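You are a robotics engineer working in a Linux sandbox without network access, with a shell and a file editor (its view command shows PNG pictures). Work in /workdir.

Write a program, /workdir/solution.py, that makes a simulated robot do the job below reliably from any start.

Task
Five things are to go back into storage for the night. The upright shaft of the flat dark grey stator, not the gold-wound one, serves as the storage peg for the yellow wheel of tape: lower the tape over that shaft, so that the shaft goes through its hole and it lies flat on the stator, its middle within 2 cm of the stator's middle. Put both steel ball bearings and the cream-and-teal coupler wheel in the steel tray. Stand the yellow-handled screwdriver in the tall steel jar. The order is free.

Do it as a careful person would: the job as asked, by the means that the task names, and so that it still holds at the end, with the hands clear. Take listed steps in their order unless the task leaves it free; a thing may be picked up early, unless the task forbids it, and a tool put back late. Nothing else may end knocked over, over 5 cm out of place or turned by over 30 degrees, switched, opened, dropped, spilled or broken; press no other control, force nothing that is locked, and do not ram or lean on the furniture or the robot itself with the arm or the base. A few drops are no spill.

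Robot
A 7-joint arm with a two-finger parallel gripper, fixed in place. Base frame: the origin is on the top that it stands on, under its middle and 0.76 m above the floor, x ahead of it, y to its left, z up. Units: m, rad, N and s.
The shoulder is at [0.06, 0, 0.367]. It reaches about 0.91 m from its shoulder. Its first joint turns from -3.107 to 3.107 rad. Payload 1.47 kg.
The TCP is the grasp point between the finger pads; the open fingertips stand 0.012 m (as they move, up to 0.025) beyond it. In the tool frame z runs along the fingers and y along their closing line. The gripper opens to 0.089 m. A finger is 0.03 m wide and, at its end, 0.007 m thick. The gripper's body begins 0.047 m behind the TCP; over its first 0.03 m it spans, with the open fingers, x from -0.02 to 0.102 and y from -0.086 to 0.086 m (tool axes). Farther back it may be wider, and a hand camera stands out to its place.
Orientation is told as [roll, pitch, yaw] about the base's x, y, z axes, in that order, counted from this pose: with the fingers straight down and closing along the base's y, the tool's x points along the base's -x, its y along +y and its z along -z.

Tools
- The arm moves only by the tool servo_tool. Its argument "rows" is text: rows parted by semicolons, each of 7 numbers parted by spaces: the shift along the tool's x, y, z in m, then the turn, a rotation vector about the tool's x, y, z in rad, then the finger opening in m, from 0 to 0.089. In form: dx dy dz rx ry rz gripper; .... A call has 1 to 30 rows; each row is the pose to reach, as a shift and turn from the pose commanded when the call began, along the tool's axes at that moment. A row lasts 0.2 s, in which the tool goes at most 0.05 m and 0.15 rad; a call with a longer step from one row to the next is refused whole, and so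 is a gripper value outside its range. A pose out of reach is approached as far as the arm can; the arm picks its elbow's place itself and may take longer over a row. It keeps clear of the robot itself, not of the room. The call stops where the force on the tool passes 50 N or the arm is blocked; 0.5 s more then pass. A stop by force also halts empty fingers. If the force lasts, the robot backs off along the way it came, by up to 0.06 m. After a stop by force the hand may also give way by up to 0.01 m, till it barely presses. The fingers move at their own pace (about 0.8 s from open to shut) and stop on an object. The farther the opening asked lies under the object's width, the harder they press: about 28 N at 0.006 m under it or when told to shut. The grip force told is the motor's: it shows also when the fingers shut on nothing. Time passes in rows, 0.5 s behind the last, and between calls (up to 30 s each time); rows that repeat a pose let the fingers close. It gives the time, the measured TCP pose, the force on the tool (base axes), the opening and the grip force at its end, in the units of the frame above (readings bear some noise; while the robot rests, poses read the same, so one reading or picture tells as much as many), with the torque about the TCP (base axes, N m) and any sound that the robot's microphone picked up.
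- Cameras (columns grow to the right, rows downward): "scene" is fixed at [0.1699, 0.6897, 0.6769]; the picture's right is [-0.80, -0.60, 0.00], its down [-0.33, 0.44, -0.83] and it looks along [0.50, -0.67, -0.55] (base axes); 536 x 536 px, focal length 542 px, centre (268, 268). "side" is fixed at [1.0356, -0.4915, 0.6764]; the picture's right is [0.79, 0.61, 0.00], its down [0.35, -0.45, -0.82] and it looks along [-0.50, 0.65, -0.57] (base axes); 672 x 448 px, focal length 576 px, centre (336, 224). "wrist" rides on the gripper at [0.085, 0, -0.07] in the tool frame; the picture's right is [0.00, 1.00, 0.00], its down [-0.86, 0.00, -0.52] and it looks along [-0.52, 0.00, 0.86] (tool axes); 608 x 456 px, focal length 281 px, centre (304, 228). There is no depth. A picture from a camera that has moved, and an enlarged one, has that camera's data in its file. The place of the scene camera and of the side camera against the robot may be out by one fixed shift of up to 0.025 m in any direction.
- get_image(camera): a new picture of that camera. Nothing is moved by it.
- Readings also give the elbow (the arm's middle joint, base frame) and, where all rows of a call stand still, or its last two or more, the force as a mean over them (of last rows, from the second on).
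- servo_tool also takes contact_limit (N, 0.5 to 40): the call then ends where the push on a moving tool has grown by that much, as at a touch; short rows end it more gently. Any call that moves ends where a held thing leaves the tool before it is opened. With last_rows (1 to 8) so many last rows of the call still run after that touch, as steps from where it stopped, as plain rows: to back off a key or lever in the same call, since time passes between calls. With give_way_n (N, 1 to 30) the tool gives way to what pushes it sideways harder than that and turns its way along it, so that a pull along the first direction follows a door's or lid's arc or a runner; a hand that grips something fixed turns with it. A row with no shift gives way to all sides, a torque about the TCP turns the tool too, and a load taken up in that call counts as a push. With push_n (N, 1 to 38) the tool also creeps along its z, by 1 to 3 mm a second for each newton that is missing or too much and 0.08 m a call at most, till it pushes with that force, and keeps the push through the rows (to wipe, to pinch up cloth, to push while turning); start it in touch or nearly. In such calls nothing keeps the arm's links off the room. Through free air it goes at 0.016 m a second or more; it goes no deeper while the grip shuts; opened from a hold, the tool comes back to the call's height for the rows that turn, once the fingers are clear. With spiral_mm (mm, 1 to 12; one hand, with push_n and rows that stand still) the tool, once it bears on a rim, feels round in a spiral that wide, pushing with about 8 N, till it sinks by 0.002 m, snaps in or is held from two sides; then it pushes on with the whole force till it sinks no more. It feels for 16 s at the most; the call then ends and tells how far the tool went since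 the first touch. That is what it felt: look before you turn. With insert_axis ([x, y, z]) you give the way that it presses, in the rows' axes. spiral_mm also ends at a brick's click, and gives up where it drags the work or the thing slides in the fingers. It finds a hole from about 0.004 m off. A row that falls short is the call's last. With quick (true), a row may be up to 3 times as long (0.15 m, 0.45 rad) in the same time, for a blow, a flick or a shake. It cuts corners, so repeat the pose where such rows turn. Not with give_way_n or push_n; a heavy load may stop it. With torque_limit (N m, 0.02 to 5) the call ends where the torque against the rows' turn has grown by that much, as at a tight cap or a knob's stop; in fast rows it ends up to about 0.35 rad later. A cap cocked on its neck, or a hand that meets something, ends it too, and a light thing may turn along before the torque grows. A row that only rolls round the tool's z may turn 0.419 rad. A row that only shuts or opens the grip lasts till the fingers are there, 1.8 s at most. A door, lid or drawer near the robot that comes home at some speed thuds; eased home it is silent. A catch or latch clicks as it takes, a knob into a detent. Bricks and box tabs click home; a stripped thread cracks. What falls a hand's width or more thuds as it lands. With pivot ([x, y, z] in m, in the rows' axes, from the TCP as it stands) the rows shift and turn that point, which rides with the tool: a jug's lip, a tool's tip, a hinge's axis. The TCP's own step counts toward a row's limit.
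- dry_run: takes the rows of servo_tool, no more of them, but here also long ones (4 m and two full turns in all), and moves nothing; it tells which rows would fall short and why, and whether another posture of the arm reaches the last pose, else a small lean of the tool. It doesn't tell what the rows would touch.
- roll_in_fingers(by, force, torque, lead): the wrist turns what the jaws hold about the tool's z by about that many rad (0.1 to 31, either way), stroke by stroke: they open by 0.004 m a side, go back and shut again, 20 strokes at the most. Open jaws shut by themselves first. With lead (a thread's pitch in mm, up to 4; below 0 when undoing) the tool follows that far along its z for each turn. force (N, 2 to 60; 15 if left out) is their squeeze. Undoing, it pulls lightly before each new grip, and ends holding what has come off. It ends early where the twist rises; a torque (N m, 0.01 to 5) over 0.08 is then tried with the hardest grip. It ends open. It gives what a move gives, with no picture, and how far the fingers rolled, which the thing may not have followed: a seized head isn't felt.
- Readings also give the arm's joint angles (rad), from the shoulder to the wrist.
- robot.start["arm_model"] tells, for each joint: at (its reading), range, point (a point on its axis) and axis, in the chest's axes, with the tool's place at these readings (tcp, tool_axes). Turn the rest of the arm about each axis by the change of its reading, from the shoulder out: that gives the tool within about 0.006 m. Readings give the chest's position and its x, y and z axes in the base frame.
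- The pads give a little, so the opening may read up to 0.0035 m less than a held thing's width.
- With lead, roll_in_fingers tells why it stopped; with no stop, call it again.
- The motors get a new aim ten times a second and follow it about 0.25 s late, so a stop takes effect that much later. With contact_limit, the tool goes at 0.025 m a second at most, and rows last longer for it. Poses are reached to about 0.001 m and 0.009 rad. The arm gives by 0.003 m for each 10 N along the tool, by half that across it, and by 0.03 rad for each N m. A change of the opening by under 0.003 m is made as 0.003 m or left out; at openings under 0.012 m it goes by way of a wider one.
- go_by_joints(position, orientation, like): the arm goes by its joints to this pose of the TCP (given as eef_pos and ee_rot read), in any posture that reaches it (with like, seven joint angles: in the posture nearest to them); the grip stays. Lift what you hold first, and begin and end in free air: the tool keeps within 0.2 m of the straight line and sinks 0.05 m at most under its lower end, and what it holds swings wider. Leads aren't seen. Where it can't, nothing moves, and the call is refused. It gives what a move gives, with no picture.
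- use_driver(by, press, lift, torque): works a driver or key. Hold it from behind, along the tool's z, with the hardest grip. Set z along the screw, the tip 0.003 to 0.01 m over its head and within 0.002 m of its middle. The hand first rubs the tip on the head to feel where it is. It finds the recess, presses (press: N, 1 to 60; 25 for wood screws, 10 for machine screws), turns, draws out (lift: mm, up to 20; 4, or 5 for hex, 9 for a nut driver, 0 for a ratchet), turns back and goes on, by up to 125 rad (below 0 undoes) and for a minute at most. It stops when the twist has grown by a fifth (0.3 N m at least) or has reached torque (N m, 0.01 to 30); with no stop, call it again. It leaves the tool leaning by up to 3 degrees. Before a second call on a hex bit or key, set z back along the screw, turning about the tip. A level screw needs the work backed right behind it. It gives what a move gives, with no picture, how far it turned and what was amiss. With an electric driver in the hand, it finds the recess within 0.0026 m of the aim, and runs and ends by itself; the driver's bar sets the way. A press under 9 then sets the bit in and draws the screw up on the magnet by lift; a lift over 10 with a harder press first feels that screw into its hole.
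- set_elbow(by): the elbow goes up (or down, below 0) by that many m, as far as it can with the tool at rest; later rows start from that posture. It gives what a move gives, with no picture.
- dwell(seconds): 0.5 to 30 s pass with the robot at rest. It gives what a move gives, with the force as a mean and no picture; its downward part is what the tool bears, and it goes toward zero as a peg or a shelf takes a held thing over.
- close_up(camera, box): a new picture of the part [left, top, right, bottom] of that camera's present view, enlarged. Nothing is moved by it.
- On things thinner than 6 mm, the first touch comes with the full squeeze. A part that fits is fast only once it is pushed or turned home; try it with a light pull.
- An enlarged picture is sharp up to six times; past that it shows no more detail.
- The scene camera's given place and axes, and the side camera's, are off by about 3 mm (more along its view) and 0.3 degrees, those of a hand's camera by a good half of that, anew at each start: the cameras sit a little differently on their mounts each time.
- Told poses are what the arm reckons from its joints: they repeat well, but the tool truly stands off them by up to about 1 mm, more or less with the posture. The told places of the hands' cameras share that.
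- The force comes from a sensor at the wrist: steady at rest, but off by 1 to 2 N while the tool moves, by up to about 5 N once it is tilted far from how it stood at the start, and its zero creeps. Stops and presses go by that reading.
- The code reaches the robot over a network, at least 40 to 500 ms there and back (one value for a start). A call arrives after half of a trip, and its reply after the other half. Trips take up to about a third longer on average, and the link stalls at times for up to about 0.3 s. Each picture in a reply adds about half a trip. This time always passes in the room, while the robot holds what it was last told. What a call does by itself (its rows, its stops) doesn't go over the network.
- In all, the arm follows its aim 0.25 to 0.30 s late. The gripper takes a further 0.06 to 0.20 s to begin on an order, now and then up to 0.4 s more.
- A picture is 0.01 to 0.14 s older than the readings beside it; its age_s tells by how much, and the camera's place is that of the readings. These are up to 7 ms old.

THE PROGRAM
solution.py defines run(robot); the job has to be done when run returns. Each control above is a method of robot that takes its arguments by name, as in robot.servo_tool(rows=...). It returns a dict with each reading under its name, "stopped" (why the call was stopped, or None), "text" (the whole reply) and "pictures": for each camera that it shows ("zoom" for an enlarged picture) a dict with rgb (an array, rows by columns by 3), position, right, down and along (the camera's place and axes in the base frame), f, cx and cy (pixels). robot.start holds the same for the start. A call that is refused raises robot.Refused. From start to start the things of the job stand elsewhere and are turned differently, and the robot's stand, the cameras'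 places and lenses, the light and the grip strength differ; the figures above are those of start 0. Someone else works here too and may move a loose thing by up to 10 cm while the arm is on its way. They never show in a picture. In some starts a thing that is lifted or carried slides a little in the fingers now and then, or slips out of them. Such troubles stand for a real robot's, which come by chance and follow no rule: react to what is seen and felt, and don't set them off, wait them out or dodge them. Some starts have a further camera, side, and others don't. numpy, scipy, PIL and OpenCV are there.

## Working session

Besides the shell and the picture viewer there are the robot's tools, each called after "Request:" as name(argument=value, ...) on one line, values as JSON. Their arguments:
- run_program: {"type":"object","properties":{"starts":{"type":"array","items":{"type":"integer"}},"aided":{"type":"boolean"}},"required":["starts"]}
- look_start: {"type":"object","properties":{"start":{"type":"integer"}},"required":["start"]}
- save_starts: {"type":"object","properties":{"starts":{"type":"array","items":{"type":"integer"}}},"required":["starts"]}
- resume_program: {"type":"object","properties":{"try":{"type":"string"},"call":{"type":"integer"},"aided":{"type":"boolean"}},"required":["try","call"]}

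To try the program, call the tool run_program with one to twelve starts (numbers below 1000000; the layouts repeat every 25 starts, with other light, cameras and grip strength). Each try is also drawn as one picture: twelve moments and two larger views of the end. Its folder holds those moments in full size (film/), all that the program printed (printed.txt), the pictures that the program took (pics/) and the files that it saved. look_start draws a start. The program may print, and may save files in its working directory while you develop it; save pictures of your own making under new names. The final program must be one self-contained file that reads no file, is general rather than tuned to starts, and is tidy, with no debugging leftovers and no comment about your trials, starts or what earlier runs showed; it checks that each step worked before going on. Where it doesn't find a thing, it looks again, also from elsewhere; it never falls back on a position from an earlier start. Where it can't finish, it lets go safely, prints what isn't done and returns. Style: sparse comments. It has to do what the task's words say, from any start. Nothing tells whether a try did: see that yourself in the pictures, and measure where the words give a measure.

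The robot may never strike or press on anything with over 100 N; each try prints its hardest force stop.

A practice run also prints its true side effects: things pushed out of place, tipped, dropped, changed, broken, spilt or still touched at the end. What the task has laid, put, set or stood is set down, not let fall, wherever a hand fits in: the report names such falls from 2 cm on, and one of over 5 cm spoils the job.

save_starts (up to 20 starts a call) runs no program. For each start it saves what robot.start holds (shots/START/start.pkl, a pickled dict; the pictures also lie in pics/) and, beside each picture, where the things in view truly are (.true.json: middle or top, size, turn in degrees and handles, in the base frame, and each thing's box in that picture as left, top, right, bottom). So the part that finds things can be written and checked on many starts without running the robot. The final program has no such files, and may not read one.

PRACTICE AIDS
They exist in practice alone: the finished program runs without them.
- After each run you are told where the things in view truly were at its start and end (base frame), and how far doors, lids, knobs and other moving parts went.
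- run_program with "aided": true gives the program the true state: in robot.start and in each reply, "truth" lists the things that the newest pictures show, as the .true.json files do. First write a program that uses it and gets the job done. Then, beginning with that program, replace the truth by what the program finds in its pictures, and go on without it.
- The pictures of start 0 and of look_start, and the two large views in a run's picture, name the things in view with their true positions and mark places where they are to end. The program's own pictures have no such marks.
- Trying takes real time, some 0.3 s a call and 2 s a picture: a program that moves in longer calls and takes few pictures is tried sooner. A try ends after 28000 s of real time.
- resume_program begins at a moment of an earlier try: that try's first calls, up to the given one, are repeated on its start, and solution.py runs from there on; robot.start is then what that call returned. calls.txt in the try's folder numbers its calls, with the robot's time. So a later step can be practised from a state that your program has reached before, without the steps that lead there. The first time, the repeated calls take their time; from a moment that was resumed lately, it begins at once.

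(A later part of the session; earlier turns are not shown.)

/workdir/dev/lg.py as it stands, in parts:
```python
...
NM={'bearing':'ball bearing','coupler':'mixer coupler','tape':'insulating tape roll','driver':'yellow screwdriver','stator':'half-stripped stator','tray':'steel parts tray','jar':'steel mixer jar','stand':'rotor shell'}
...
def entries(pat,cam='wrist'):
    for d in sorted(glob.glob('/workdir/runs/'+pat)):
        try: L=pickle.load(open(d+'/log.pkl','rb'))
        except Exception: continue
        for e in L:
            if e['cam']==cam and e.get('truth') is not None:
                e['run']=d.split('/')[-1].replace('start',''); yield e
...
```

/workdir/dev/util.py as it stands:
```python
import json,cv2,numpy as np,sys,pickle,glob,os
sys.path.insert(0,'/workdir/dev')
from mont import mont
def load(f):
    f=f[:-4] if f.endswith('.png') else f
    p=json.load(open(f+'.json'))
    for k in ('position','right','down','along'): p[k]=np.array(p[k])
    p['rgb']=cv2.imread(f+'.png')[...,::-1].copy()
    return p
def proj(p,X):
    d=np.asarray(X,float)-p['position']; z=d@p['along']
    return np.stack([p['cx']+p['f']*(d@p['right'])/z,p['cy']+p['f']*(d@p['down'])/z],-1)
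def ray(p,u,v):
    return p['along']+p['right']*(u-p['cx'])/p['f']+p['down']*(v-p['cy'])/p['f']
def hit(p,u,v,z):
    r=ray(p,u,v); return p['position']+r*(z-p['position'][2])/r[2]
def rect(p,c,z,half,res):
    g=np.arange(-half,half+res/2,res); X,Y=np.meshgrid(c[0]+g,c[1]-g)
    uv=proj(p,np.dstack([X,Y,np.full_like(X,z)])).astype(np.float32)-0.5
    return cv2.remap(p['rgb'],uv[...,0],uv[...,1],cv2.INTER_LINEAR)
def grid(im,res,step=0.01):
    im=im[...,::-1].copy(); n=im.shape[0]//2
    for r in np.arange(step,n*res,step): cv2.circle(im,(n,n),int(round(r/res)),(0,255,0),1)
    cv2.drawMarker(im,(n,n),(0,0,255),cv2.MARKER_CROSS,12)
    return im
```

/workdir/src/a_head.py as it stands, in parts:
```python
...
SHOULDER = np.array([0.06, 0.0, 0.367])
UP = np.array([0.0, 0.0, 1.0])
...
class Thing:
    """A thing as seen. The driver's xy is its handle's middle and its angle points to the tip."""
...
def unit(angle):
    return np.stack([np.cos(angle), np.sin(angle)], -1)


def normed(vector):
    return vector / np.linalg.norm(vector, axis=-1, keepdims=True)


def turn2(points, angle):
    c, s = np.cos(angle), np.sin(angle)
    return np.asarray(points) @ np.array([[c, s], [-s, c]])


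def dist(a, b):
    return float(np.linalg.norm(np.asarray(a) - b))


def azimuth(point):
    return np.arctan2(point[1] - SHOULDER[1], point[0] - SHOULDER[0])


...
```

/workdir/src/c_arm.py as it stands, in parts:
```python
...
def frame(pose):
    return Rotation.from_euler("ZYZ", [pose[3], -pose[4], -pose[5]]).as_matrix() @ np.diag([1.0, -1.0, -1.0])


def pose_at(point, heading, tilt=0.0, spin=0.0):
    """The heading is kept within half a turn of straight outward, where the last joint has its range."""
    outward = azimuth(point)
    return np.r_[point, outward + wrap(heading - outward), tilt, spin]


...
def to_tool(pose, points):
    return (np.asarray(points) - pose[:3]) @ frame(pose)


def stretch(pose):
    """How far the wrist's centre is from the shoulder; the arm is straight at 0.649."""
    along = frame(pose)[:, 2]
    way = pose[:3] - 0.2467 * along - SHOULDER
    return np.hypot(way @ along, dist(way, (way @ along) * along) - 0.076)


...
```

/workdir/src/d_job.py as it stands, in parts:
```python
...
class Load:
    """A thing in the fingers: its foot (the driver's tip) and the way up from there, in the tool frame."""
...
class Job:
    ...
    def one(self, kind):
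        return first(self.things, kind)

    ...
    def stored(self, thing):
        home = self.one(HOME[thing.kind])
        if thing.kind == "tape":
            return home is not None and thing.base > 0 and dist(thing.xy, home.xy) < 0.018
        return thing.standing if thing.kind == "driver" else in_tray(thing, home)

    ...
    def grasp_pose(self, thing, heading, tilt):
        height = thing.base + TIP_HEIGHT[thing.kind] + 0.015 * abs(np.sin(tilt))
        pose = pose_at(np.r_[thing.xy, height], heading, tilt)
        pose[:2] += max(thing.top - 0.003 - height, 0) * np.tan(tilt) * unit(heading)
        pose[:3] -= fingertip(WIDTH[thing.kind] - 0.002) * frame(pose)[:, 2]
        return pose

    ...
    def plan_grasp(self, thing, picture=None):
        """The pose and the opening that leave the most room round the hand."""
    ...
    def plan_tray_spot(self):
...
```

```bash
cd /workdir; cat src/d_job.py
```

```text
# ---------------------------------------------------------------- the job

COUNT = {"stator": 1, "tray": 1, "jar": 1, "stand": 1, "coupler": 1, "tape": 1, "bearing": 2, "driver": 1}
HOME = {"coupler": "tray", "tape": "stator", "bearing": "tray", "driver": "jar"}
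NAMES = {"coupler": "the coupler", "tape": "the tape", "bearing": "a ball bearing", "driver": "the screwdriver"}
WIDTH = {"coupler": 0.049, "tape": 0.0515, "bearing": 0.0315, "driver": 0.022}
# How high above a thing's foot the fingertips stay.
TIP_HEIGHT = {"coupler": 0.009, "tape": 0.006, "bearing": 0.002, "driver": 0.002}
# Places to look from: swing from the middle of the work, distance out, height and tilt.
STATIONS = ((0.0, 0.74, 0.34, 0.7), (0.0, 0.58, 0.34, 0.55), (0.0, 0.42, 0.36, 0.3), (-0.12, 0.68, 0.36, 0.9),
            (0.25, 0.66, 0.36, 0.6), (0.35, 0.42, 0.34, 0.2), (-0.3, 0.4, 0.3, 0.15), (-0.25, 0.62, 0.28, 0.45))
# Circles that bound the yellow of a held thing: height, radius, and the end that they close (0 for the hole).
YELLOW_RIMS = {"tape": ((0.0, 0.0257, -1), (0.018, 0.0257, 1), (0.018, 0.0187, 0)),
               "driver": ((0.269, 0.0078, 1), (0.26, 0.0112, 1), (0.183, 0.0088, -1))}
HELD_AT = {"tape": 0.012, "driver": 0.224}
SWINGS = np.arange(-2.7, 2.71, 0.1)
SLANT = 0.4
MOST_SETBACKS = 6


@dataclass
class Load:
    """A thing in the fingers: its foot (the driver's tip) and the way up from there, in the tool frame."""
    kind: str
    foot: np.ndarray
    axis: np.ndarray
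    taken_at: np.ndarray

    def spokes(self, count):
        across = np.array([0.0, 1.0, 0.0])
        return unit(np.arange(count) * 2 * np.pi / count) @ [across, np.cross(across, self.axis)]

    def parts(self):
        """Points round each convex part."""
        if self.kind == "driver":
            shapes = ((BLADE_RADIUS, np.linspace(0, NECK, 16)), (RADIUS["driver"], np.linspace(NECK, DRIVER_LENGTH, 6)))
        else:
            shapes = ((RADIUS[self.kind], (0, TOP[self.kind])),)
        return [np.concatenate([self.foot + height * self.axis + radius * self.spokes(12) for height in heights])
                for radius, heights in shapes]

    def outline(self, eye):
        """Points on the border of its yellow as seen from the eye, and the directions that lead out of it."""
        points, normals = [], []
        for height, radius, end in YELLOW_RIMS[self.kind]:
            middle, spokes = self.foot + height * self.axis, self.spokes(28)
            if end:
                face_seen = end * (eye - middle) @ self.axis > 0
                spokes = spokes[(spokes @ (eye - middle) < 0) == face_seen]
            points.append(middle + radius * spokes)
            normals.append(normed(spokes + end * self.axis) if end else -spokes)
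        return np.concatenate(points), np.concatenate(normals)

    def fit(self, picture, point, axes):
        """Follow a slide or a swivel between the fingers by fitting the outline to the hand camera's picture."""
        yellow = cv2.GaussianBlur(yellowness(picture.log), (0, 0), 1.0)
        for shift, swivel, gap in ((0.012, 0.5, 0.0015), (0.003, 0.1, 0.0008), (0.001, 0.03, 0.0005)):
            pivot = self.foot + HELD_AT[self.kind] * self.axis
            points, normals = self.outline((picture.position - point) @ axes)
            steps = np.linspace(-shift, shift, 13)
            moves = np.array([(x, 0, z) for x in steps for z in steps])
            options = []
            for angle in np.linspace(-swivel, swivel, 21):
                turn = Rotation.from_rotvec([0, angle, 0])
                inner, outer = (picture.sample(yellow, (turn.apply(points + side * normals - pivot) + pivot + moves[:, None]) @ axes.T + point)
                                for side in (-gap, gap))
                score = np.tanh((inner - outer) / 0.3).mean(1) - 4 * np.linalg.norm(moves, axis=1) - 0.1 * abs(angle)
                options.append((score.max(), turn, moves[score.argmax()]))
            score, turn, move = max(options, key=lambda option: option[0])
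            self.foot, self.axis = turn.apply(self.foot - pivot) + pivot + move, turn.apply(self.axis)
        return score


def strongest(sightings):
    """The best sightings, as many of each kind as there are."""
    things = []
    for thing in sorted(sightings, key=lambda sighting: -sighting.score):
        same = [other for other in things if other.kind == thing.kind]
        if len(same) < COUNT[thing.kind] and all(dist(thing.xy, other.xy) > 0.025 for other in same):
            things.append(thing)
    return things


def first(things, kind):
    return next((thing for thing in things if thing.kind == kind), None)


def lacking(things):
    return [kind for kind, count in COUNT.items() if sum(thing.kind == kind for thing in things) < count]


def in_tray(thing, tray):
    return tray is not None and bool(np.all(np.abs(turn2(thing.xy - tray.xy, -tray.angle)) < TRAY_HALF - 0.012))


def sight(picture, kind, things):
    """Every thing of a kind in a picture, be it on the bench, in the tray or on the stator."""
    found = [thing for thing in find(picture, kind, picture.position, 0.42) if dist(thing.xy, SHOULDER[:2]) < 1.0]
    stator = first(things, "stator")
    if HOME.get(kind) == "tray":
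        for thing in found:
            thing.base = TRAY_FLOOR * in_tray(thing, first(things, "tray"))
    elif kind == "tape" and stator:
        found = ([thing for thing in found if dist(thing.xy, stator.xy) > 0.08]
                 + [thing for thing in find(picture, kind, stator.xy, 0.07, stator.top) if dist(thing.xy, stator.xy) < 0.07])
    return found


class Job:
    def __init__(self, robot):
        self.robot, self.arm = robot, Arm(robot)
        self.things, self.load, self.direction = [], None, 0.0
        self.setbacks, self.dice = Counter(), np.random.default_rng(0)

    # ------------------------------------------------------------ what is where

    def one(self, kind):
        return first(self.things, kind)

    def blocks(self, without=None):
        return ROBOT_BLOCKS + [b for thing in self.things if thing is not without for b in blocks_of(thing)]

    def stored(self, thing):
        home = self.one(HOME[thing.kind])
        if thing.kind == "tape":
            return home is not None and thing.base > 0 and dist(thing.xy, home.xy) < 0.018
        return thing.standing if thing.kind == "driver" else in_tray(thing, home)

    def undone(self):
        done = Counter(thing.kind for thing in self.things if thing.kind in HOME and self.stored(thing))
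        return [kind for kind in HOME for _ in range(COUNT[kind] - done[kind])]

    def look(self):
        return self.arm.look(self.load.parts() if self.load else ())

    def station(self, swing, out, height, tilt):
        heading = self.direction + swing
        return pose_at(np.r_[SHOULDER[:2] + out * unit(heading), height], heading, tilt)

    def unfold(self):
        """Find where the work lies from the fixed cameras and bring the hand over it."""
        pictures = [Picture(data) for name, data in self.robot.start["pictures"].items() if name != "wrist"]
        seen = [thing for picture in pictures for kind in ("coupler", "tape", "stator")
                for thing in find(picture, kind, np.array([0.4, 0.0]), 0.75)[:1]]
        if seen:
            self.direction = float(np.median([azimuth(thing.xy) for thing in seen])) - 0.1
        self.arm.move(np.r_[SHOULDER[:2] + 0.35 * unit(azimuth(self.arm.pose)), 0.43, self.arm.pose[3:]])
        self.arm.jump(self.station(*STATIONS[2]))

    def survey(self):
        """Look from one station after another until everything has been seen."""
        self.arm.opening = OPEN
        pictures, unsearched, seen = [], [], []
        for station in STATIONS:
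            self.travel(self.station(*station))
            picture = self.look()
            pictures.append(picture)
            unsearched.append(picture)
            seen += [t for thing in self.things if not thing.standing for t in find_in_place(picture, thing)]
            if len(pictures) >= 3:
                for kind in lacking(strongest(seen)):
                    seen += [thing for view in unsearched for thing in sight(view, kind, strongest(seen))]
                unsearched = []
                if first(seen, "jar") and not first(seen, "driver"):
                    seen += find_standing(pictures, first(strongest(seen), "jar"))
            if not lacking(strongest(seen)):
                break
        found = strongest(seen)
        self.things = found + [thing for thing in self.things if thing.kind not in HOME and not first(found, thing.kind)]
        say("survey", len(pictures), self.things)
        if self.arm.twisted():
            self.arm.jump(self.arm.pose)

    def see_again(self, thing, picture):
        """Correct a thing's place from a picture; gives how far it had moved, or None if it isn't seen."""
        others = [other for other in self.things if other.kind == thing.kind and other is not thing]
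        found = find_in_place(picture, thing) or [t for t in find(picture, thing.kind, thing.xy, 0.13, thing.base)
                                                  if all(dist(t.xy, other.xy) > 0.015 for other in others)]
        say("see", thing, found)
        if not found:
            return None
        moved = dist(thing.xy, found[0].xy)
        thing.xy, thing.angle = found[0].xy, found[0].angle
        return moved

    # ------------------------------------------------------------ moving about

    def ranked(self, options, kind):
        """Options by their cost; after a setback the order is shaken, so that another one is tried."""
        shake = 0.4 * self.setbacks[kind]
        return [option[1:] for option in sorted(options, key=lambda option: option[0] + shake * self.dice.random())]

    def route(self, start, goal, without=None):
        """The lowest way to a pose that clears everything: straight, or else up, across and down."""
        body = np.concatenate([hand_points(max(self.arm.gap, self.arm.opening))] + (self.load.parts() if self.load else []))
        blocks = self.blocks(without)
        for height in [None] + list(max(start[2], goal[2]) + np.arange(0, 0.3, 0.01)):
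            ends = [start, goal] if height is None else [raised(pose, height - pose[2]) for pose in (start, goal)]
            sweep = (to_world(pose, body) for pose in [ends[0]] + between(*ends, 0.015, 0.1))
            if all(points[:, 2].min() > 0.038 and clearance(points, blocks) > 0.009 for points in sweep):
                return [b for a, b in zip([start] + ends, ends + [goal]) if dist(a, b) > 1e-6] or [goal]
        raise Trouble("no free way for the hand")

    def travel(self, goal, without=None):
        self.arm.move(*self.route(self.arm.pose, goal, without), step=0.03 if self.load else 0.04)
        self.check_grip()

    # ------------------------------------------------------------ picking up

    def grasp_pose(self, thing, heading, tilt):
        height = thing.base + TIP_HEIGHT[thing.kind] + 0.015 * abs(np.sin(tilt))
        pose = pose_at(np.r_[thing.xy, height], heading, tilt)
        pose[:2] += max(thing.top - 0.003 - height, 0) * np.tan(tilt) * unit(heading)
        pose[:3] -= fingertip(WIDTH[thing.kind] - 0.002) * frame(pose)[:, 2]
        return pose

    def grasp_ways(self, thing, flats):
        """Headings and tilts for the hand, each with its cost. The driver is held with the fingers slanted to its tip."""
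        if thing.kind == "driver":
            return [(3 * (SLANT - slant) + 2.5 * (way > 0), thing.angle + np.pi * (way < 0), way * slant)
                    for way in (-1, 1) for slant in np.linspace(SLANT, 0, 5)]
        headings = azimuth(thing.xy) + SWINGS if flats is None else flats + np.arange(8) * np.pi / 4
        return [(3 * abs(tilt), heading, tilt) for heading in headings for tilt in (0, 0.12, -0.12, 0.24, -0.24, 0.36)]

    def plan_grasp(self, thing, picture=None):
        """The pose and the opening that leave the most room round the hand."""
        kind, outward, blocks = thing.kind, azimuth(thing.xy), self.blocks(thing)
        flats = flats_angle(picture, thing) if picture and kind == "coupler" else None
        clutter = clutter_points(picture, thing.xy) - thing.xy if picture else np.zeros((0, 2))
        clutter = clutter[np.linalg.norm(clutter, axis=1) > RADIUS[kind] + 0.004]
        options = []
        for spare in (0.02, 0.012):
            opening = WIDTH[kind] + spare
            points = hand_points(opening)
            for cost, heading, tilt in self.grasp_ways(thing, flats):
                pose = self.grasp_pose(thing, heading, tilt)
                if abs(pose[3] - outward) > 2.75 or not (in_reach(pose) and in_reach(raised(pose, 0.09))):
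                    continue
                room = clearance(to_world(pose, points), blocks)
                along, across = np.abs(turn2(clutter, -heading)).T
                under = np.sum((along < 0.018) & (across < opening / 2 + 0.012))
                cost += (3 * ramp(room, 0.018, 0.0) + min(under / 30, 1.5) + 0.25 * abs(pose[3] - outward)
                         + 0.3 * abs(pose[3] - self.arm.pose[3]) * bool(picture) + 0.6 * (spare < 0.02)
                         + 0.5 * ramp(stretch(pose), 0.62, 0.636))
                if room > 0.002:
                    options.append((cost, pose, opening))
        if not options:
            raise Trouble("there is no room to grip it")
        return self.ranked(options, kind)[0]

    def approach(self, thing):
        """Hover over a thing, following it if it has been moved; gives the picture from there."""
        for _ in range(4):
            view = raised(self.plan_grasp(thing)[0], 0.1)
            view[4] = max(view[4], 0.0)
            self.travel(view)
            picture = self.look()
            moved = self.see_again(thing, picture)
            if moved is None:
                break
            if moved < 0.02:
                return picture
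        raise Trouble("it is not where it was")

    def pick(self, thing):
        arm, kind = self.arm, thing.kind
        pose, arm.opening = self.plan_grasp(thing, self.approach(thing))
        say("grasp", pose, arm.opening)
        self.travel(raised(pose, max(TOP[kind], TOP["tray"] - thing.base) + 0.008), thing)
        if arm.feel(pose) and arm.pose[2] > pose[2] + 0.003:
            raise Trouble("the fingers met something on their way down")
        arm.grip(WIDTH[kind] - 0.012)
        foot, axis = np.r_[thing.xy, thing.base], UP
        if kind == "driver":
            foot = np.r_[thing.xy + HANDLE_MIDDLE * unit(thing.angle), BLADE_RADIUS]
            axis = normed(np.r_[thing.xy, thing.top] - foot)
        self.load = Load(kind, to_tool(arm.pose, foot) * [1, 0, 1], normed(axis @ frame(arm.pose) * [1, 0, 1]), arm.pose)
        self.things.remove(thing)
        self.check_grip()
        say("load", self.load.foot, self.load.axis, bool(self.look()))
        arm.move(raised(arm.pose, 0.046 - thing.base), step=0.03)
        self.check_grip()

    def holding(self):
        return self.load is not None and -0.007 < self.arm.gap - WIDTH[self.load.kind] < 0.005

    def check_grip(self):
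        if self.load and not self.holding():
            raise Trouble("it is not in the fingers")

    # ------------------------------------------------------------ setting down

    def holding_pose(self, foot, heading, lean=0.0):
        """The pose that puts the load's foot on a point, with the load level or leaning a little."""
        pose = pose_at(foot, heading, np.arctan2(self.load.axis[0], -self.load.axis[2]) + lean)
        pose[:3] -= frame(pose) @ self.load.foot
        return pose

    def set_down(self, pose, early, force=3.0):
        """Lower the load till it is felt to rest, at most `early` above the pose."""
        touched = self.arm.feel(raised(pose, -0.012), force)
        say("touch", touched, self.arm.pose[2] - pose[2])
        self.check_grip()
        if not touched or self.arm.pose[2] > pose[2] + early:
            raise Trouble("it did not come to rest where it should")

    def release(self, thing, spare=0.014):
        self.arm.grip(WIDTH[self.load.kind] + spare)
        self.load = None
        self.things.append(thing)

    def plan_tray_spot(self):
        tray, kind = self.one("tray"), self.load.kind
        radius, others = RADIUS[kind], [thing for thing in self.things if thing.kind in HOME]
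        options = []
        for local in product(*(np.linspace(-1, 1, n) * (half - radius - 0.014) for n, half in zip((11, 7), TRAY_HALF))):
            xy = tray.xy + turn2(local, tray.angle)
            apart = min([dist(xy, thing.xy) - radius - RADIUS[thing.kind] for thing in others] + [1.0])
            wall = np.min(TRAY_HALF - np.abs(local)) - radius
            cost = ramp(apart, 0.03, 0.0) + ramp(wall, 0.028, 0.01) + 2 * dist(xy, SHOULDER[:2])
            options += [(cost + 3 * abs(lean) + 0.2 * abs(heading - self.arm.pose[3]), xy, heading, lean)
                        for heading in azimuth(xy) + SWINGS[::3] for lean in (0, 0.1, -0.1, 0.2, -0.2, 0.3, 0.4)
                        if apart > 0.008]
        points, blocks = hand_points(WIDTH[kind] + 0.014), self.blocks()
        for xy, heading, lean in self.ranked(options, kind):
            pose = self.holding_pose(np.r_[xy, TRAY_FLOOR + radius * abs(np.sin(lean))], heading, lean)
            if in_reach(pose) and in_reach(raised(pose, 0.1)) and clearance(to_world(pose, points), blocks) > 0.008:
                return pose, xy
        raise Trouble("there is no free spot in the tray")

    def put_in_tray(self):
        for _ in range(3):
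            pose, xy = self.plan_tray_spot()
            say("spot", pose)
            self.travel(raised(pose, TOP["tray"] + 0.007))
            if (self.see_again(self.one("tray"), self.look()) or 0) < 0.012:
                break
        self.set_down(pose, 0.016)
        self.release(Thing(self.load.kind, xy, base=TRAY_FLOOR))
        self.arm.move(raised(self.arm.pose, 0.06))

    def plan_over_shaft(self):
        stator = self.one("stator")
        points, blocks = hand_points(WIDTH["tape"] + 0.014), self.blocks(stator)
        options = []
        for swing in SWINGS:
            pose = self.holding_pose(np.r_[stator.xy, stator.top], azimuth(stator.xy) + swing)
            room = clearance(to_world(pose, points), blocks)
            if room > 0.004 and in_reach(pose) and in_reach(raised(pose, 0.1)):
                options.append((3 * ramp(room, 0.02, 0.0) + 0.3 * abs(pose[3] - self.arm.pose[3]) + 0.2 * abs(swing), pose))
        if not options:
            raise Trouble("there is no room over the stator")
        return self.ranked(options, "tape")[0][0]

    def put_on_shaft(self):
        arm, stator = self.arm, self.one("stator")
        over = SHAFT_TOP + 0.01 - stator.top
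        for _ in range(3):
            pose = self.plan_over_shaft()
            self.travel(raised(pose, over) - np.r_[0.035 * unit(pose[3]), np.zeros(4)])
            moved = self.see_again(stator, self.look())
            if moved is None:
                raise Trouble("the stator is not where it was")
            if moved < 0.015:
                break
        pose = self.holding_pose(np.r_[stator.xy, stator.top], pose[3])
        arm.move(raised(pose, over))
        self.set_down(pose, 0.01, force=2.5)
        self.release(Thing("tape", stator.xy, base=stator.top))
        arm.move(raised(arm.pose, 0.07))

    def driver_pose(self, tip, side, toward, lean):
        """The pose that holds the driver with its tip on a point, leaning toward a direction."""
        up = np.r_[np.sin(lean) * unit(toward), np.cos(lean)]
        ahead = np.r_[unit(toward + side * np.pi / 2), 0]
        across = np.array([0.0, np.sign(self.load.axis[0]), 0.0])
        held = np.array([self.load.axis, across, np.cross(self.load.axis, across)])
        axes = np.array([up, np.cross(ahead, up), ahead]).T @ held
        return tilted_pose(tip - axes @ self.load.foot, axes)

    def plan_jar(self):
        """The way over the jar, and the poses with the tip on its floor and with the driver leaning on its rim."""
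        jar, blocks = self.one("jar"), self.blocks()
        points, outward = hand_points(WIDTH["driver"] + 0.03), azimuth(jar.xy)
        resting = np.arctan2(JAR_FOOT + JAR_MOUTH - 0.014, jar.top - JAR_FLOOR)
        steps = ((0.0, jar.top + 0.02, 0.35), (0.02, JAR_FLOOR, 0.35), (JAR_FOOT - 0.006, JAR_FLOOR + 0.002, resting))
        options = []
        for side, swing in product((1, -1), np.arange(-0.3, 1.3, 0.1)):
            toward = outward - side * (np.pi / 2 + swing)
            poses = [self.driver_pose(np.r_[jar.xy - back * unit(toward), z], side, toward, lean) for back, z, lean in steps]
            room = min(clearance(to_world(pose, points), blocks) for pose in poses)
            far = max(map(stretch, poses))
            if room > 0.006 and far < 0.636:
                options.append((2 * ramp(room, 0.03, 0.0) + abs(poses[1][3] - azimuth(poses[1]))
                                + ramp(far, 0.61, 0.636) + 0.4 * (side < 0), *poses))
        for entry, floor, rest in self.ranked(options, "driver")[:12]:
            way = self.route(self.arm.pose, entry)
            if self.arm.can_reach(way + [floor, rest]):
                return way, floor, rest
        raise Trouble("the jar is out of reach")

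    def put_in_jar(self):
        arm, jar = self.arm, self.one("jar")
        for back, height in ((0.15, 0.25), (0.2, 0.31), (0.15, 0.33)):
            self.travel(pose_at(np.r_[jar.xy - back * unit(azimuth(jar.xy)), height], azimuth(jar.xy), 0.6))
            if self.see_again(jar, self.look()) is not None:
                break
        else:
            raise Trouble("the jar is not where it was")
        way, floor, rest = self.plan_jar()
        say("jar poses", way, floor, rest)
        arm.move(*way, step=0.03)
        self.check_grip()
        say("entry", bool(self.look()))
        if arm.feel(floor + 0.2 * (way[-1] - floor)):
            raise Trouble("its tip met something on the way into the jar")
        self.set_down(floor, 0.022)
        arm.move(raised(arm.pose, 0.002), raised(rest, arm.pose[2] - floor[2]), step=0.012)
        handle = to_world(arm.pose, self.load.foot + HANDLE_MIDDLE * self.load.axis)
        self.release(Thing("driver", handle[:2], np.arctan2(*(jar.xy - handle[:2])[::-1]), base=handle[2]), spare=0.03)
        arm.move(arm.pose - np.r_[0.08 * frame(arm.pose)[:, 2], np.zeros(3)], step=0.02)

    def let_go(self):
        """Lay what is still held back where it was taken from, and lift the hand clear."""
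        arm = self.arm
        if self.holding():
            try:
                self.travel(raised(self.load.taken_at, 0.046))
            except Trouble:
                pass
        if self.holding():
            arm.feel(raised(arm.pose, self.load.taken_at[2] - 0.012 - arm.pose[2]))
        if self.load:
            arm.grip(WIDTH[self.load.kind] + 0.014)
        self.load = None
        arm.follow([raised(arm.pose, max(0.0, 0.12 - arm.pose[2]))])

    # ------------------------------------------------------------ all of it

    def next_thing(self):
        waiting = [thing for kind in HOME for thing in self.things
                   if thing.kind == kind and self.one(HOME[kind]) and not self.stored(thing)
                   and self.setbacks[kind] < MOST_SETBACKS]
        return min(waiting, key=lambda thing: self.setbacks[thing.kind] // 2, default=None)

    def work(self):
        put = {"tray": self.put_in_tray, "stator": self.put_on_shaft, "jar": self.put_in_jar}
        self.unfold()
        self.survey()
        while thing := self.next_thing():
            before = self.undone().count(thing.kind)
            try:
                self.pick(thing)
                put[HOME[thing.kind]]()
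            except Trouble as trouble:
                say("TROUBLE", thing.kind, trouble, bool(self.look()))
                self.let_go()
            self.survey()
            self.setbacks[thing.kind] += self.undone().count(thing.kind) >= before


def run(robot):
    job = Job(robot)
    try:
        job.work()
    except (Trouble, robot.Refused) as trouble:
        print(f"Stopped early: {trouble}")
        job.let_go()
    for kind in job.undone():
        print(f"Not done: {NAMES[kind]} was not seen at its place at the {HOME[kind]}.")
```

```bash
cd /workdir/dev; cat t4.py lg.py tr.py pp.py; ls ../runs; python3 t4.py '011*'
```

```text
from lg import *
import time
rng=np.random.default_rng(0); ims=[]
for e in entries(sys.argv[1]):
    st=e['state']; A=axes_of(st); p0=np.array(st['eef_pos'])
    for kind in ('tape','driver'):
        for t in truths(e,kind):
            loc=(np.array(t['centre'])-p0)@A
            if abs(st['finger_gap']-WIDTH[kind])>0.002 or abs(loc[1])>0.012 or np.linalg.norm(loc)>(0.13 if kind=='driver' else 0.04): continue
            if kind=='tape':
                ax=UP@A*[1,0,1]; ax=normed(ax); foot=loc*[1,0,1]-0.009*ax
            else:
                ti,ya=np.radians(t['tilt']),np.radians(t['yaw']+90); ax=-np.r_[np.sin(ti)*unit(ya),np.cos(ti)]@A
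                if abs(ax[1])>0.2:
                    ax=normed(np.array([0,0,0.017])-loc*[1,0,1])
                ax=normed(ax*[1,0,1]); foot=loc*[1,0,1]-0.1345*ax
            P=pic_of(e); out=[]
            for k in range(3):
                L=Load(kind,foot.copy(),ax.copy(),None)
                if k:
                    R=Rotation.from_rotvec([0,rng.uniform(-.35,.35),0]); pv=foot+HELD_AT[kind]*ax
                    L.foot=R.apply(foot-pv)+pv+rng.uniform(-.007,.007,3)*[1,0,1]; L.axis=R.apply(ax)
                t0=time.time(); sc=L.fit(P,p0,A); dt=time.time()-t0
                d=(L.foot-foot); u=np.cross([0,1,0],ax)
                out.append('%.2f al%5.1f ac%5.1f a%5.1f'%(sc,d@ax*1000,d@u*1000,np.degrees(L.axis@u)))
                if k==0:
                    im=np.clip((np.exp(P.log)-12)*1.3,0,255).astype(np.uint8)[...,::-1].copy(); im=cv2.resize(im,None,fx=2,fy=2)
                    for q in P.project(L.outline((P.position-p0)@A)[0]@A.T+p0): cv2.circle(im,tuple((q*2+0.5).astype(int).tolist()),1,(255,0,0),-1)
                    if kind=='driver': cv2.circle(im,tuple((P.project(L.foot@A.T+p0)*2+.5).astype(int).tolist()),2,(0,0,255),-1); ims.append(im[380:780,500:716])
            print(e['run'],e['n'],kind,' | '.join(out))
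print(dt)
cv2.imwrite('/workdir/v/a.png',np.hstack(ims[-9:]))
import sys,glob,pickle,cv2,numpy as np,importlib.util
sys.path.insert(0,'/workdir')
ns={'say':lambda *a:None,'__name__':'lg'}
exec(''.join(open('/workdir/src/'+f).read() for f in ('a_head.py','b_see.py','c_arm.py','d_job.py')),ns)
globals().update(ns)
NM={'bearing':'ball bearing','coupler':'mixer coupler','tape':'insulating tape roll','driver':'yellow screwdriver','stator':'half-stripped stator','tray':'steel parts tray','jar':'steel mixer jar','stand':'rotor shell'}
def axes_of(st): return Rotation.from_euler('xyz',st['ee_rot']).as_matrix()@np.diag([-1.,1,-1])
def entries(pat,cam='wrist'):
    for d in sorted(glob.glob('/workdir/runs/'+pat)):
        try: L=pickle.load(open(d+'/log.pkl','rb'))
        except Exception: continue
        for e in L:
            if e['cam']==cam and e.get('truth') is not None:
                e['run']=d.split('/')[-1].replace('start',''); yield e
def pic_of(e,hidden=()):
    p=dict(e['pic']); p['rgb']=cv2.imdecode(p['rgb'],1); st=e['state']; A=axes_of(st)
    return Picture(p,[h@A.T+st['eef_pos'] for h in hand_shadow(st['finger_gap'])+list(hidden)] if e['cam']=='wrist' else ())
def truths(e,kind): return [t for t in e['truth'] if t['name']==NM[kind]]
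def old_surveys():
    for f in sorted(glob.glob('/workdir/runs/00[56]_*/log.pkl')):
        log=pickle.load(open(f,'rb'))
        T={}
        for e in log:
            for t in e[2]: T[(t['name'],tuple(np.round(t['centre'],2)))]=t
        for i,e in enumerate(log):
            if e[0]=='wrist' and i>=3:
                p=dict(e[1]); A=np.array([p['right'],p['down'],p['along']]).T@np.array([[0,1,0],[-0.857,0,-0.515],[-0.515,0,0.857]])
                tcp=np.array(p['position'])-A@[0.085,0,-0.07]
                ee=Rotation.from_matrix(A@np.diag([-1.,1,-1])).as_euler('xyz'); p['rgb']=cv2.imencode('.png',np.asarray(p['rgb']))[1]
                yield dict(run=f.split('/')[-2].replace('start',''),n=i,cam='wrist',pic=p,truth=list(T.values()),state=dict(eef_pos=tcp,ee_rot=ee,finger_gap=0.089))
import sys,pickle,glob,numpy as np
from scipy.spatial.transform import Rotation
# prints how the true places changed along a try; held things in the tool frame
for pat in sys.argv[1:]:
  for d in sorted(glob.glob('/workdir/runs/'+pat.replace('_','_start'))):
    L=pickle.load(open(d+'/log.pkl','rb')); last={}
    print(d.split('/')[-1])
    for e in L:
        st=e['state']; A=Rotation.from_euler('xyz',st['ee_rot']).as_matrix()@np.diag([-1.,1,-1])
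        for t in e['truth'] or []:
            nm=t['name']; p=np.array(t['centre'])
            if any(w in nm for w in ('clipping','offcut','test ','cable')): continue
            prev=last.setdefault(nm,[])
            loc=(p-st['eef_pos'])@A
            held=e['cam']=='wrist' and st['finger_gap']<0.06 and abs(loc[1])<0.012 and np.linalg.norm(loc)<(0.13 if 'screwd' in nm else 0.04) and nm.split()[-1] in ('bearing','coupler','roll','screwdriver')
            if held: print('  #%d'%e['n'],nm[-7:],'HELD',(loc*1000).round().astype(int).tolist(),'tilt',t.get('tilt'),'z',p[2]); continue
            if not prev or (nm=='ball bearing' and len(prev)<2 and np.linalg.norm(p-prev[0])>0.03 and e['n']<12): prev.append(p); continue
            if min(np.linalg.norm(p-q) for q in prev)>0.0025:
                print('  #%d'%e['n'],nm[-7:],p.round(3).tolist(),'yaw',t.get('yaw'),'tilt',t.get('tilt'))
                prev.append(p)
import sys,pickle,cv2,numpy as np
# pp.py out cols width run:n run:n ...
out,cols,w=sys.argv[1],int(sys.argv[2]),int(sys.argv[3]); ims=[]; cache={}
import glob
for a in sys.argv[4:]:
    d,ns=a.split(':'); d=glob.glob('/workdir/runs/'+d.replace('_','_start'))[0]
    L=cache.setdefault(d,None) or pickle.load(open(d+'/log.pkl','rb')); cache[d]=L
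    for n in ns.split(','):
        e=min(L,key=lambda e:abs(e['n']-int(n)))
        im=cv2.imdecode(e['pic']['rgb'],1)[...,::-1].copy()
        h=int(w*0.75); s=min(w/im.shape[1],h/im.shape[0]); im=cv2.resize(im,None,fx=s,fy=s,interpolation=cv2.INTER_AREA)
        c=np.zeros((h,w,3),np.uint8); c[:im.shape[0],:im.shape[1]]=im[:h,:w]
        cv2.putText(c,'%s #%d'%(a.split(':')[0],e['n']),(3,14),0,0.5,(0,255,255),1); ims.append(c)
while len(ims)%cols: ims.append(np.zeros_like(ims[0]))
cv2.imwrite(out,np.vstack([np.hstack(ims[i:i+cols]) for i in range(0,len(ims),cols)]))
003_start0
004_start12
004_start2
005_start12
005_start2
006_start25
006_start26
006_start28
006_start29
006_start30
006_start31
006_start32
006_start33
006_start34
006_start36
006_start38
006_start39
007_start0
008_start1
008_start2
008_start3
008_start4
008_start5
008_start6
009_start7
010_start7
011_start1
011_start2
011_start7
011_1 32 tape 0.65 al  4.7 ac -2.3 a -1.1 | 0.65 al  4.8 ac -2.4 a -1.0 | 0.65 al  4.8 ac -2.3 a -0.8
011_1 35 tape 0.67 al  4.2 ac -2.1 a -1.9 | 0.67 al  4.5 ac -2.6 a -1.7 | 0.67 al  4.4 ac -2.4 a -1.7
011_1 120 driver 0.73 al -0.8 ac  6.5 a -1.2 | 0.73 al -0.2 ac  5.8 a -1.0 | 0.71 al -4.1 ac 10.2 a -2.6
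011_1 141 driver 0.75 al -0.8 ac  8.5 a -1.8 | 0.75 al -0.8 ac  8.4 a -1.7 | 0.78 al  6.9 ac  0.2 a  1.3
011_1 161 driver 0.75 al  5.0 ac  1.3 a  0.9 | 0.75 al  3.0 ac  3.0 a  0.2 | 0.74 al  8.4 ac -2.5 a  2.3
011_1 164 driver 0.67 al -1.1 ac  7.8 a -1.8 | 0.69 al  3.2 ac  3.7 a -0.2 | 0.70 al  3.8 ac  3.0 a  0.0
011_1 167 driver 0.72 al  5.5 ac-25.3 a  5.4 | 0.72 al  6.5 ac-26.3 a  5.7 | 0.43 al 27.8 ac-114.9 a 26.1
011_2 30 tape 0.41 al -4.8 ac  4.3 a -0.6 | 0.41 al -4.5 ac  4.1 a -0.3 | 0.41 al -4.7 ac  4.3 a -1.0
011_2 46 tape 0.33 al -2.7 ac  1.5 a  0.6 | 0.33 al -3.0 ac  1.6 a  0.5 | 0.33 al -2.7 ac  1.5 a  0.9
011_2 49 tape 0.42 al -1.1 ac  1.0 a  5.7 | 0.42 al -1.3 ac  1.1 a  5.6 | 0.42 al -1.3 ac  1.1 a  5.4
011_2 95 driver 0.46 al -3.6 ac -2.6 a  0.5 | 0.48 al -6.6 ac  2.0 a -1.1 | 0.50 al-10.3 ac  6.1 a -2.7
011_2 98 driver 0.47 al -5.6 ac-46.1 a  9.1 | 0.46 al -4.4 ac-48.3 a  9.7 | 0.47 al -5.5 ac-46.1 a  9.1
011_2 101 driver 0.43 al -4.7 ac-36.6 a  6.1 | 0.48 al -9.8 ac-36.3 a  5.4 | 0.48 al -9.6 ac-36.5 a  5.4
011_7 44 tape 0.40 al -1.4 ac  0.4 a -1.7 | 0.40 al -1.6 ac  0.5 a -1.9 | 0.40 al -1.5 ac  0.3 a -1.2
011_7 47 tape 0.60 al  2.6 ac -2.0 a -1.1 | 0.59 al  2.8 ac -2.3 a -0.5 | 0.60 al  2.7 ac -2.2 a -0.7
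011_7 117 driver 0.73 al  7.6 ac -2.3 a  1.5 | 0.68 al  1.7 ac  3.6 a -0.8 | 0.72 al  5.9 ac -1.0 a  0.9
011_7 120 driver 0.52 al  5.4 ac -3.9 a  1.5 | 0.53 al -0.8 ac  3.3 a -1.1 | 0.53 al  0.1 ac  2.3 a -0.8
011_7 123 driver 0.71 al  5.0 ac-36.6 a  7.3 | 0.71 al  6.9 ac-37.8 a  7.8 | 0.71 al  7.3 ac-37.8 a  7.8
0.061295270919799805
```

```bash
cd /workdir/dev; cat > t5.py <<'EOF'
from lg import *
ims=[]
for e in entries('011*'):
    if (e['run'],e['n']) in [('011_1',161),('011_1',164),('011_1',167),('011_2',95),('011_2',98),('011_2',101),('011_7',117),('011_7',120),('011_7',123)]:
        im=cv2.imdecode(e['pic']['rgb'],1)[...,::-1]
        im=np.clip(im*1.2,0,255).astype(np.uint8)
        ims.append(cv2.resize(im[170:400,260:350],None,fx=2.2,fy=2.2,interpolation=cv2.INTER_CUBIC))
cv2.imwrite('/workdir/v/a.png',np.hstack(ims))
EOF
python3 t5.py
```

```text
(no output)
```

View /workdir/v/a.png

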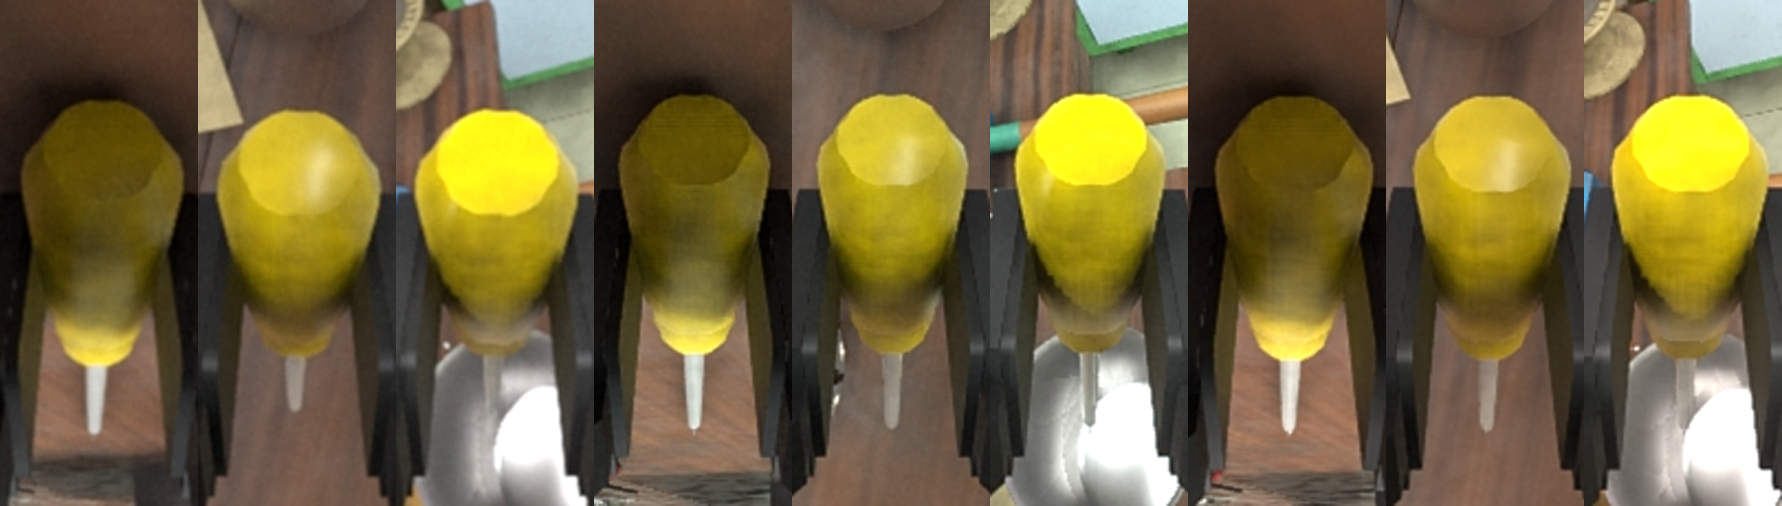

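```bash
cd /workdir/dev; ls ../shots | tr '\n' ' '; ls ../shots/2 ../shots/2/pics; cat data.py | head -50; python3 - <<'EOF'
import json,glob
t=json.load(open(glob.glob('/workdir/shots/7/pics/*scene.true.json')[0]))
print(type(t)); 
for x in (t if isinstance(t,list) else t.get('things',t)): print(x)
EOF
```

```text
0 1 10 11 12 13 14 15 16 17 18 19 2 20 21 22 23 24 25 26 27 28 29 3 30 31 32 33 34 35 36 37 38 39 4 5 6 7 8 9 ../shots/2:
pics
start.pkl

../shots/2/pics:
000_scene.json
000_scene.png
000_scene.true.json
000_side.json
000_side.png
000_side.true.json
000_wrist.json
000_wrist.png
000_wrist.true.json
from util import *
NM={'bearing':'ball bearing','coupler':'mixer coupler','tape':'insulating tape roll','stator':'half-stripped stator','jar':'steel mixer jar','tray':'steel parts tray','driver':'yellow screwdriver','stand':'blue pipe stand'}
def surveys():
    for f in sorted(glob.glob('/workdir/runs/00[56]_*/log.pkl')):
        log=pickle.load(open(f,'rb'))
        T={}
        for e in log:
            for t in e[2]: T[(t['name'],tuple(np.round(t['centre'],2)))]=t
        yield f.split('/')[-2],[(e[0],e[1]) for e in log],list(T.values())
def shots():
    for s in range(40):
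        st=pickle.load(open(f'/workdir/shots/{s}/start.pkl','rb')); T={}
        for f in glob.glob(f'/workdir/shots/{s}/pics/*.true.json'):
            for t in json.load(open(f))['things']: T[(t['name'],tuple(t['centre']))]=t
        yield str(s),list(st['pictures'].items()),list(T.values())
def where(T,k): return [np.array(t['centre']) for t in T if t['name']==NM[k]]
<class 'dict'>
{'name': 'insulating tape roll', 'centre': [0.732, 0.211, 0.009], 'size': [0.053, 0.05, 0.018], 'yaw': 163.0, 'tilt': 0, 'foot_top_z': [0.0, 0.018], 'box': [323, 330, 351, 355]}
{'name': 'half-stripped stator', 'centre': [0.591, 0.252, 0.013], 'size': [0.126, 0.126, 0.025], 'yaw': 84.0, 'tilt': 0, 'foot_top_z': [0.0, 0.025], 'box': [306, 272, 363, 315]}
{'name': 'ball bearing', 'centre': [0.362, 0.213, 0.005], 'size': [0.032, 0.032, 0.01], 'yaw': 148.0, 'tilt': 0, 'foot_top_z': [0.0, 0.01], 'box': [285, 235, 298, 245]}
{'name': 'steel parts tray', 'centre': [0.825, -0.041, 0.018], 'size': [0.16, 0.22, 0.035], 'yaw': -94.0, 'tilt': 0, 'foot_top_z': [0.0, 0.035], 'box': [170, 343, 271, 467]}
{'name': 'ball bearing', 'centre': [0.633, -0.042, 0.005], 'size': [0.032, 0.032, 0.01], 'yaw': 67.0, 'tilt': 0, 'foot_top_z': [0.0, 0.01], 'box': [197, 321, 213, 335]}
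{'name': 'mixer coupler', 'centre': [0.727, 0.122, 0.013], 'size': [0.052, 0.052, 0.026], 'yaw': -62.0, 'tilt': 0, 'foot_top_z': [0.0, 0.026], 'box': [280, 332, 307, 359]}
{'name': 'yellow screwdriver', 'centre': [0.433, 0.036, 0.008], 'size': [0.023, 0.02, 0.269], 'yaw': 70.0, 'tilt': 92, 'foot_top_z': [-0.007, 0.023], 'box': [211, 234, 238, 302]}
{'name': 'steel mixer jar', 'centre': [0.924, 0.165, 0.061], 'size': [0.11, 0.105, 0.122], 'yaw': 66.0, 'tilt': 0, 'foot_top_z': [0.0, 0.122], 'box': [319, 360, 391, 457]}
{'name': 'blue pipe stand', 'centre': [0.86, 0.342, 0.049], 'size': [0.136, 0.133, 0.095], 'yaw': 89.0, 'tilt': 1, 'foot_top_z': [0.0, 0.098], 'box': [388, 354, 471, 416]}
```

```bash
cd /workdir/dev; cat > lay.py <<'EOF'
from lg import *
import json
def layout(s):
    T={}
    for f in glob.glob(f'/workdir/shots/{s}/pics/*.true.json'):
        for t in json.load(open(f))['things']: T[(t['name'],tuple(t['centre']))]=t
    out=[]
    for t in T.values():
        for k,n in NM.items():
            if t['name']==n:
                xy=np.array(t['centre'][:2]); a=np.radians(t['yaw']+90)
                if k=='driver': xy=xy-0.0895*unit(a)
                out.append(Thing(k,xy,a))
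    return out
class FakeArm:
    def __init__(s): s.pose=pose_at(np.array([0.5,0,0.1]),0.); s.gap=s.opening=0.05
    def can_reach(s,w): return True
def job_for(s):
    j=Job.__new__(Job); j.arm=FakeArm(); j.things=layout(s); j.load=None; j.direction=0.; j.setbacks=Counter(); j.dice=np.random.default_rng(0); return j
EOF
cat > t6.py <<'EOF'
from lay import *
import time
for s in range(25):
    j=job_for(s); tray=j.one('tray')
    if tray is None: print(s,'no tray'); continue
    out=[]; t0=time.time()
    for kind in ('coupler','bearing','bearing'):
        th=[t for t in j.things if t.kind==kind and not j.stored(t)]
        th=th[0] if th else Thing(kind,np.array([0.5,0.]))
        if th in j.things: pose,op=j.plan_grasp(th); j.things.remove(th)
        else: pose=j.grasp_pose(th,0,0)
        j.arm.pose=pose
        j.load=Load(kind,to_tool(pose,np.r_[th.xy,0])*[1,0,1],normed(UP@frame(pose)*[1,0,1]),pose)
        try:
            p,xy=j.plan_tray_spot(); j.things.append(Thing(kind,xy,base=0.004))
            out.append('%s gt%.2f t%.2f h%.1f st%.3f %s'%(kind[0],pose[4],p[4],p[3]-azimuth(p),stretch(p),np.round(turn2(xy-tray.xy,-tray.angle)*1000).astype(int).tolist()))
        except Trouble as e: out.append('FAIL')
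    print(s,'r%.2f'%dist(tray.xy,SHOULDER[:2]),'%.1fs'%(time.time()-t0),' | '.join(out))
EOF
python3 t6.py
```

```text
0 r0.71 1.0s c gt0.00 t0.00 h0.3 st0.585 [56, 13] | b gt0.00 t0.10 h0.3 st0.632 [-16, -16] | b gt0.00 t0.00 h1.5 st0.610 [32, -49]
1 r0.69 1.0s c gt0.00 t0.00 h0.0 st0.570 [56, 13] | b gt0.00 t0.00 h1.2 st0.620 [0, -33] | b gt0.00 t0.10 h0.3 st0.632 [-32, 16]
2 r0.78 1.2s c gt0.00 t0.10 h0.0 st0.626 [56, -13] | b gt0.00 t0.40 h0.3 st0.631 [-16, -16] | b gt0.00 t0.40 h-0.3 st0.619 [16, 33]
3 r0.66 0.9s c gt0.00 t0.00 h0.0 st0.535 [56, -13] | b gt0.00 t0.00 h0.9 st0.607 [-16, 16] | b gt0.00 t0.00 h1.2 st0.623 [-32, -33]
4 r0.72 1.0s c gt0.00 t0.00 h0.0 st0.596 [56, 13] | b gt0.00 t0.10 h0.0 st0.626 [0, -16] | b gt0.00 t0.30 h0.3 st0.630 [-48, 16]
5 r0.66 0.9s c gt0.00 t0.00 h-0.3 st0.535 [56, -13] | b gt0.00 t0.00 h0.3 st0.607 [-16, -16] | b gt0.00 t0.10 h0.3 st0.630 [-63, 16]
6 r0.71 1.1s c gt0.00 t0.00 h-0.3 st0.585 [56, -13] | b gt0.00 t0.10 h-0.9 st0.626 [0, 33] | b gt0.00 t0.20 h0.0 st0.622 [-32, -16]
7 r0.77 1.1s c gt0.00 t0.10 h0.3 st0.615 [-56, -13] | b gt0.00 t0.20 h0.9 st0.636 [-32, 33] | b gt0.00 t0.40 h0.0 st0.620 [16, -16]
8 r0.65 1.0s c gt0.00 t0.00 h0.3 st0.568 [-28, -13] | b gt0.00 t0.00 h0.0 st0.561 [48, -33] | b gt0.00 t0.00 h-0.3 st0.622 [32, 33]
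9 r0.76 1.4s c gt0.00 t0.00 h0.0 st0.634 [56, 13] | b gt0.00 t0.30 h0.0 st0.634 [-16, -16] | FAIL
10 r0.78 1.3s c gt0.00 t0.10 h0.0 st0.626 [-56, -13] | b gt0.00 t0.40 h0.0 st0.633 [16, 16] | FAIL
11 r0.76 1.1s c gt0.00 t0.00 h0.3 st0.634 [56, -13] | b gt0.00 t0.30 h0.0 st0.634 [-16, -16] | b gt0.00 t0.20 h-0.9 st0.630 [32, 33]
12 r0.62 0.7s c gt0.00 t0.00 h-0.3 st0.511 [-42, 13] | b gt0.00 t0.00 h0.3 st0.576 [32, 16] | b gt-0.24 t-0.24 h1.5 st0.591 [16, -33]
13 r0.78 1.3s c gt0.00 t0.10 h0.0 st0.623 [56, 13] | b gt0.00 t0.40 h0.3 st0.630 [-16, 16] | b gt0.00 t0.40 h0.6 st0.626 [16, -33]
14 r0.71 0.8s c gt0.00 t0.00 h-0.3 st0.585 [56, -13] | b gt0.00 t0.10 h0.3 st0.632 [-16, 0] | b gt0.00 t0.00 h1.8 st0.610 [32, 33]
15 r0.76 1.1s c gt0.00 t0.00 h0.0 st0.636 [56, -13] | b gt0.00 t0.30 h0.0 st0.635 [-16, -16] | b gt0.00 t0.20 h-0.9 st0.634 [32, 33]
16 r0.66 0.8s c gt0.00 t0.00 h0.0 st0.534 [56, 13] | b gt0.00 t0.00 h0.3 st0.607 [-16, -16] | b gt0.00 t0.00 h1.2 st0.636 [-48, 33]
17 r0.71 0.9s c gt0.00 t0.00 h0.6 st0.586 [56, -13] | b gt0.00 t0.10 h0.3 st0.634 [-16, 0] | b gt0.00 t0.00 h-0.9 st0.615 [32, 33]
18 r0.67 0.8s c gt0.00 t0.00 h0.0 st0.546 [56, -13] | b gt0.00 t0.00 h1.2 st0.614 [-16, -33] | b gt0.00 t0.00 h-0.9 st0.610 [0, 33]
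19 r0.67 0.9s c gt0.00 t0.00 h0.0 st0.546 [56, -13] | b gt0.00 t0.00 h0.3 st0.618 [-16, 16] | b gt0.00 t0.00 h1.8 st0.634 [-32, -33]
20 r0.66 0.9s c gt0.00 t0.00 h-0.3 st0.535 [56, -13] | b gt0.00 t0.00 h0.3 st0.607 [-16, -16] | b gt0.00 t0.10 h0.3 st0.630 [-63, 16]
21 r0.76 0.8s c gt0.00 t0.00 h0.0 st0.634 [56, 13] | b gt0.00 t0.30 h0.0 st0.634 [-16, 0] | b gt0.24 t0.24 h0.9 st0.624 [32, -33]
22 r0.66 1.0s c gt0.00 t0.00 h1.5 st0.549 [42, 13] | b gt0.00 t0.00 h0.0 st0.622 [-32, -16] | b gt0.00 t0.00 h1.2 st0.623 [-32, 33]
23 r0.71 0.8s c gt0.00 t0.00 h0.0 st0.585 [56, -13] | b gt0.00 t0.10 h0.3 st0.632 [-16, -16] | b gt-0.12 t-0.12 h1.8 st0.620 [16, 33]
24 r0.76 1.4s c gt0.00 t0.00 h-0.3 st0.634 [56, 13] | b gt0.00 t0.30 h0.0 st0.634 [-16, -16] | FAIL
```

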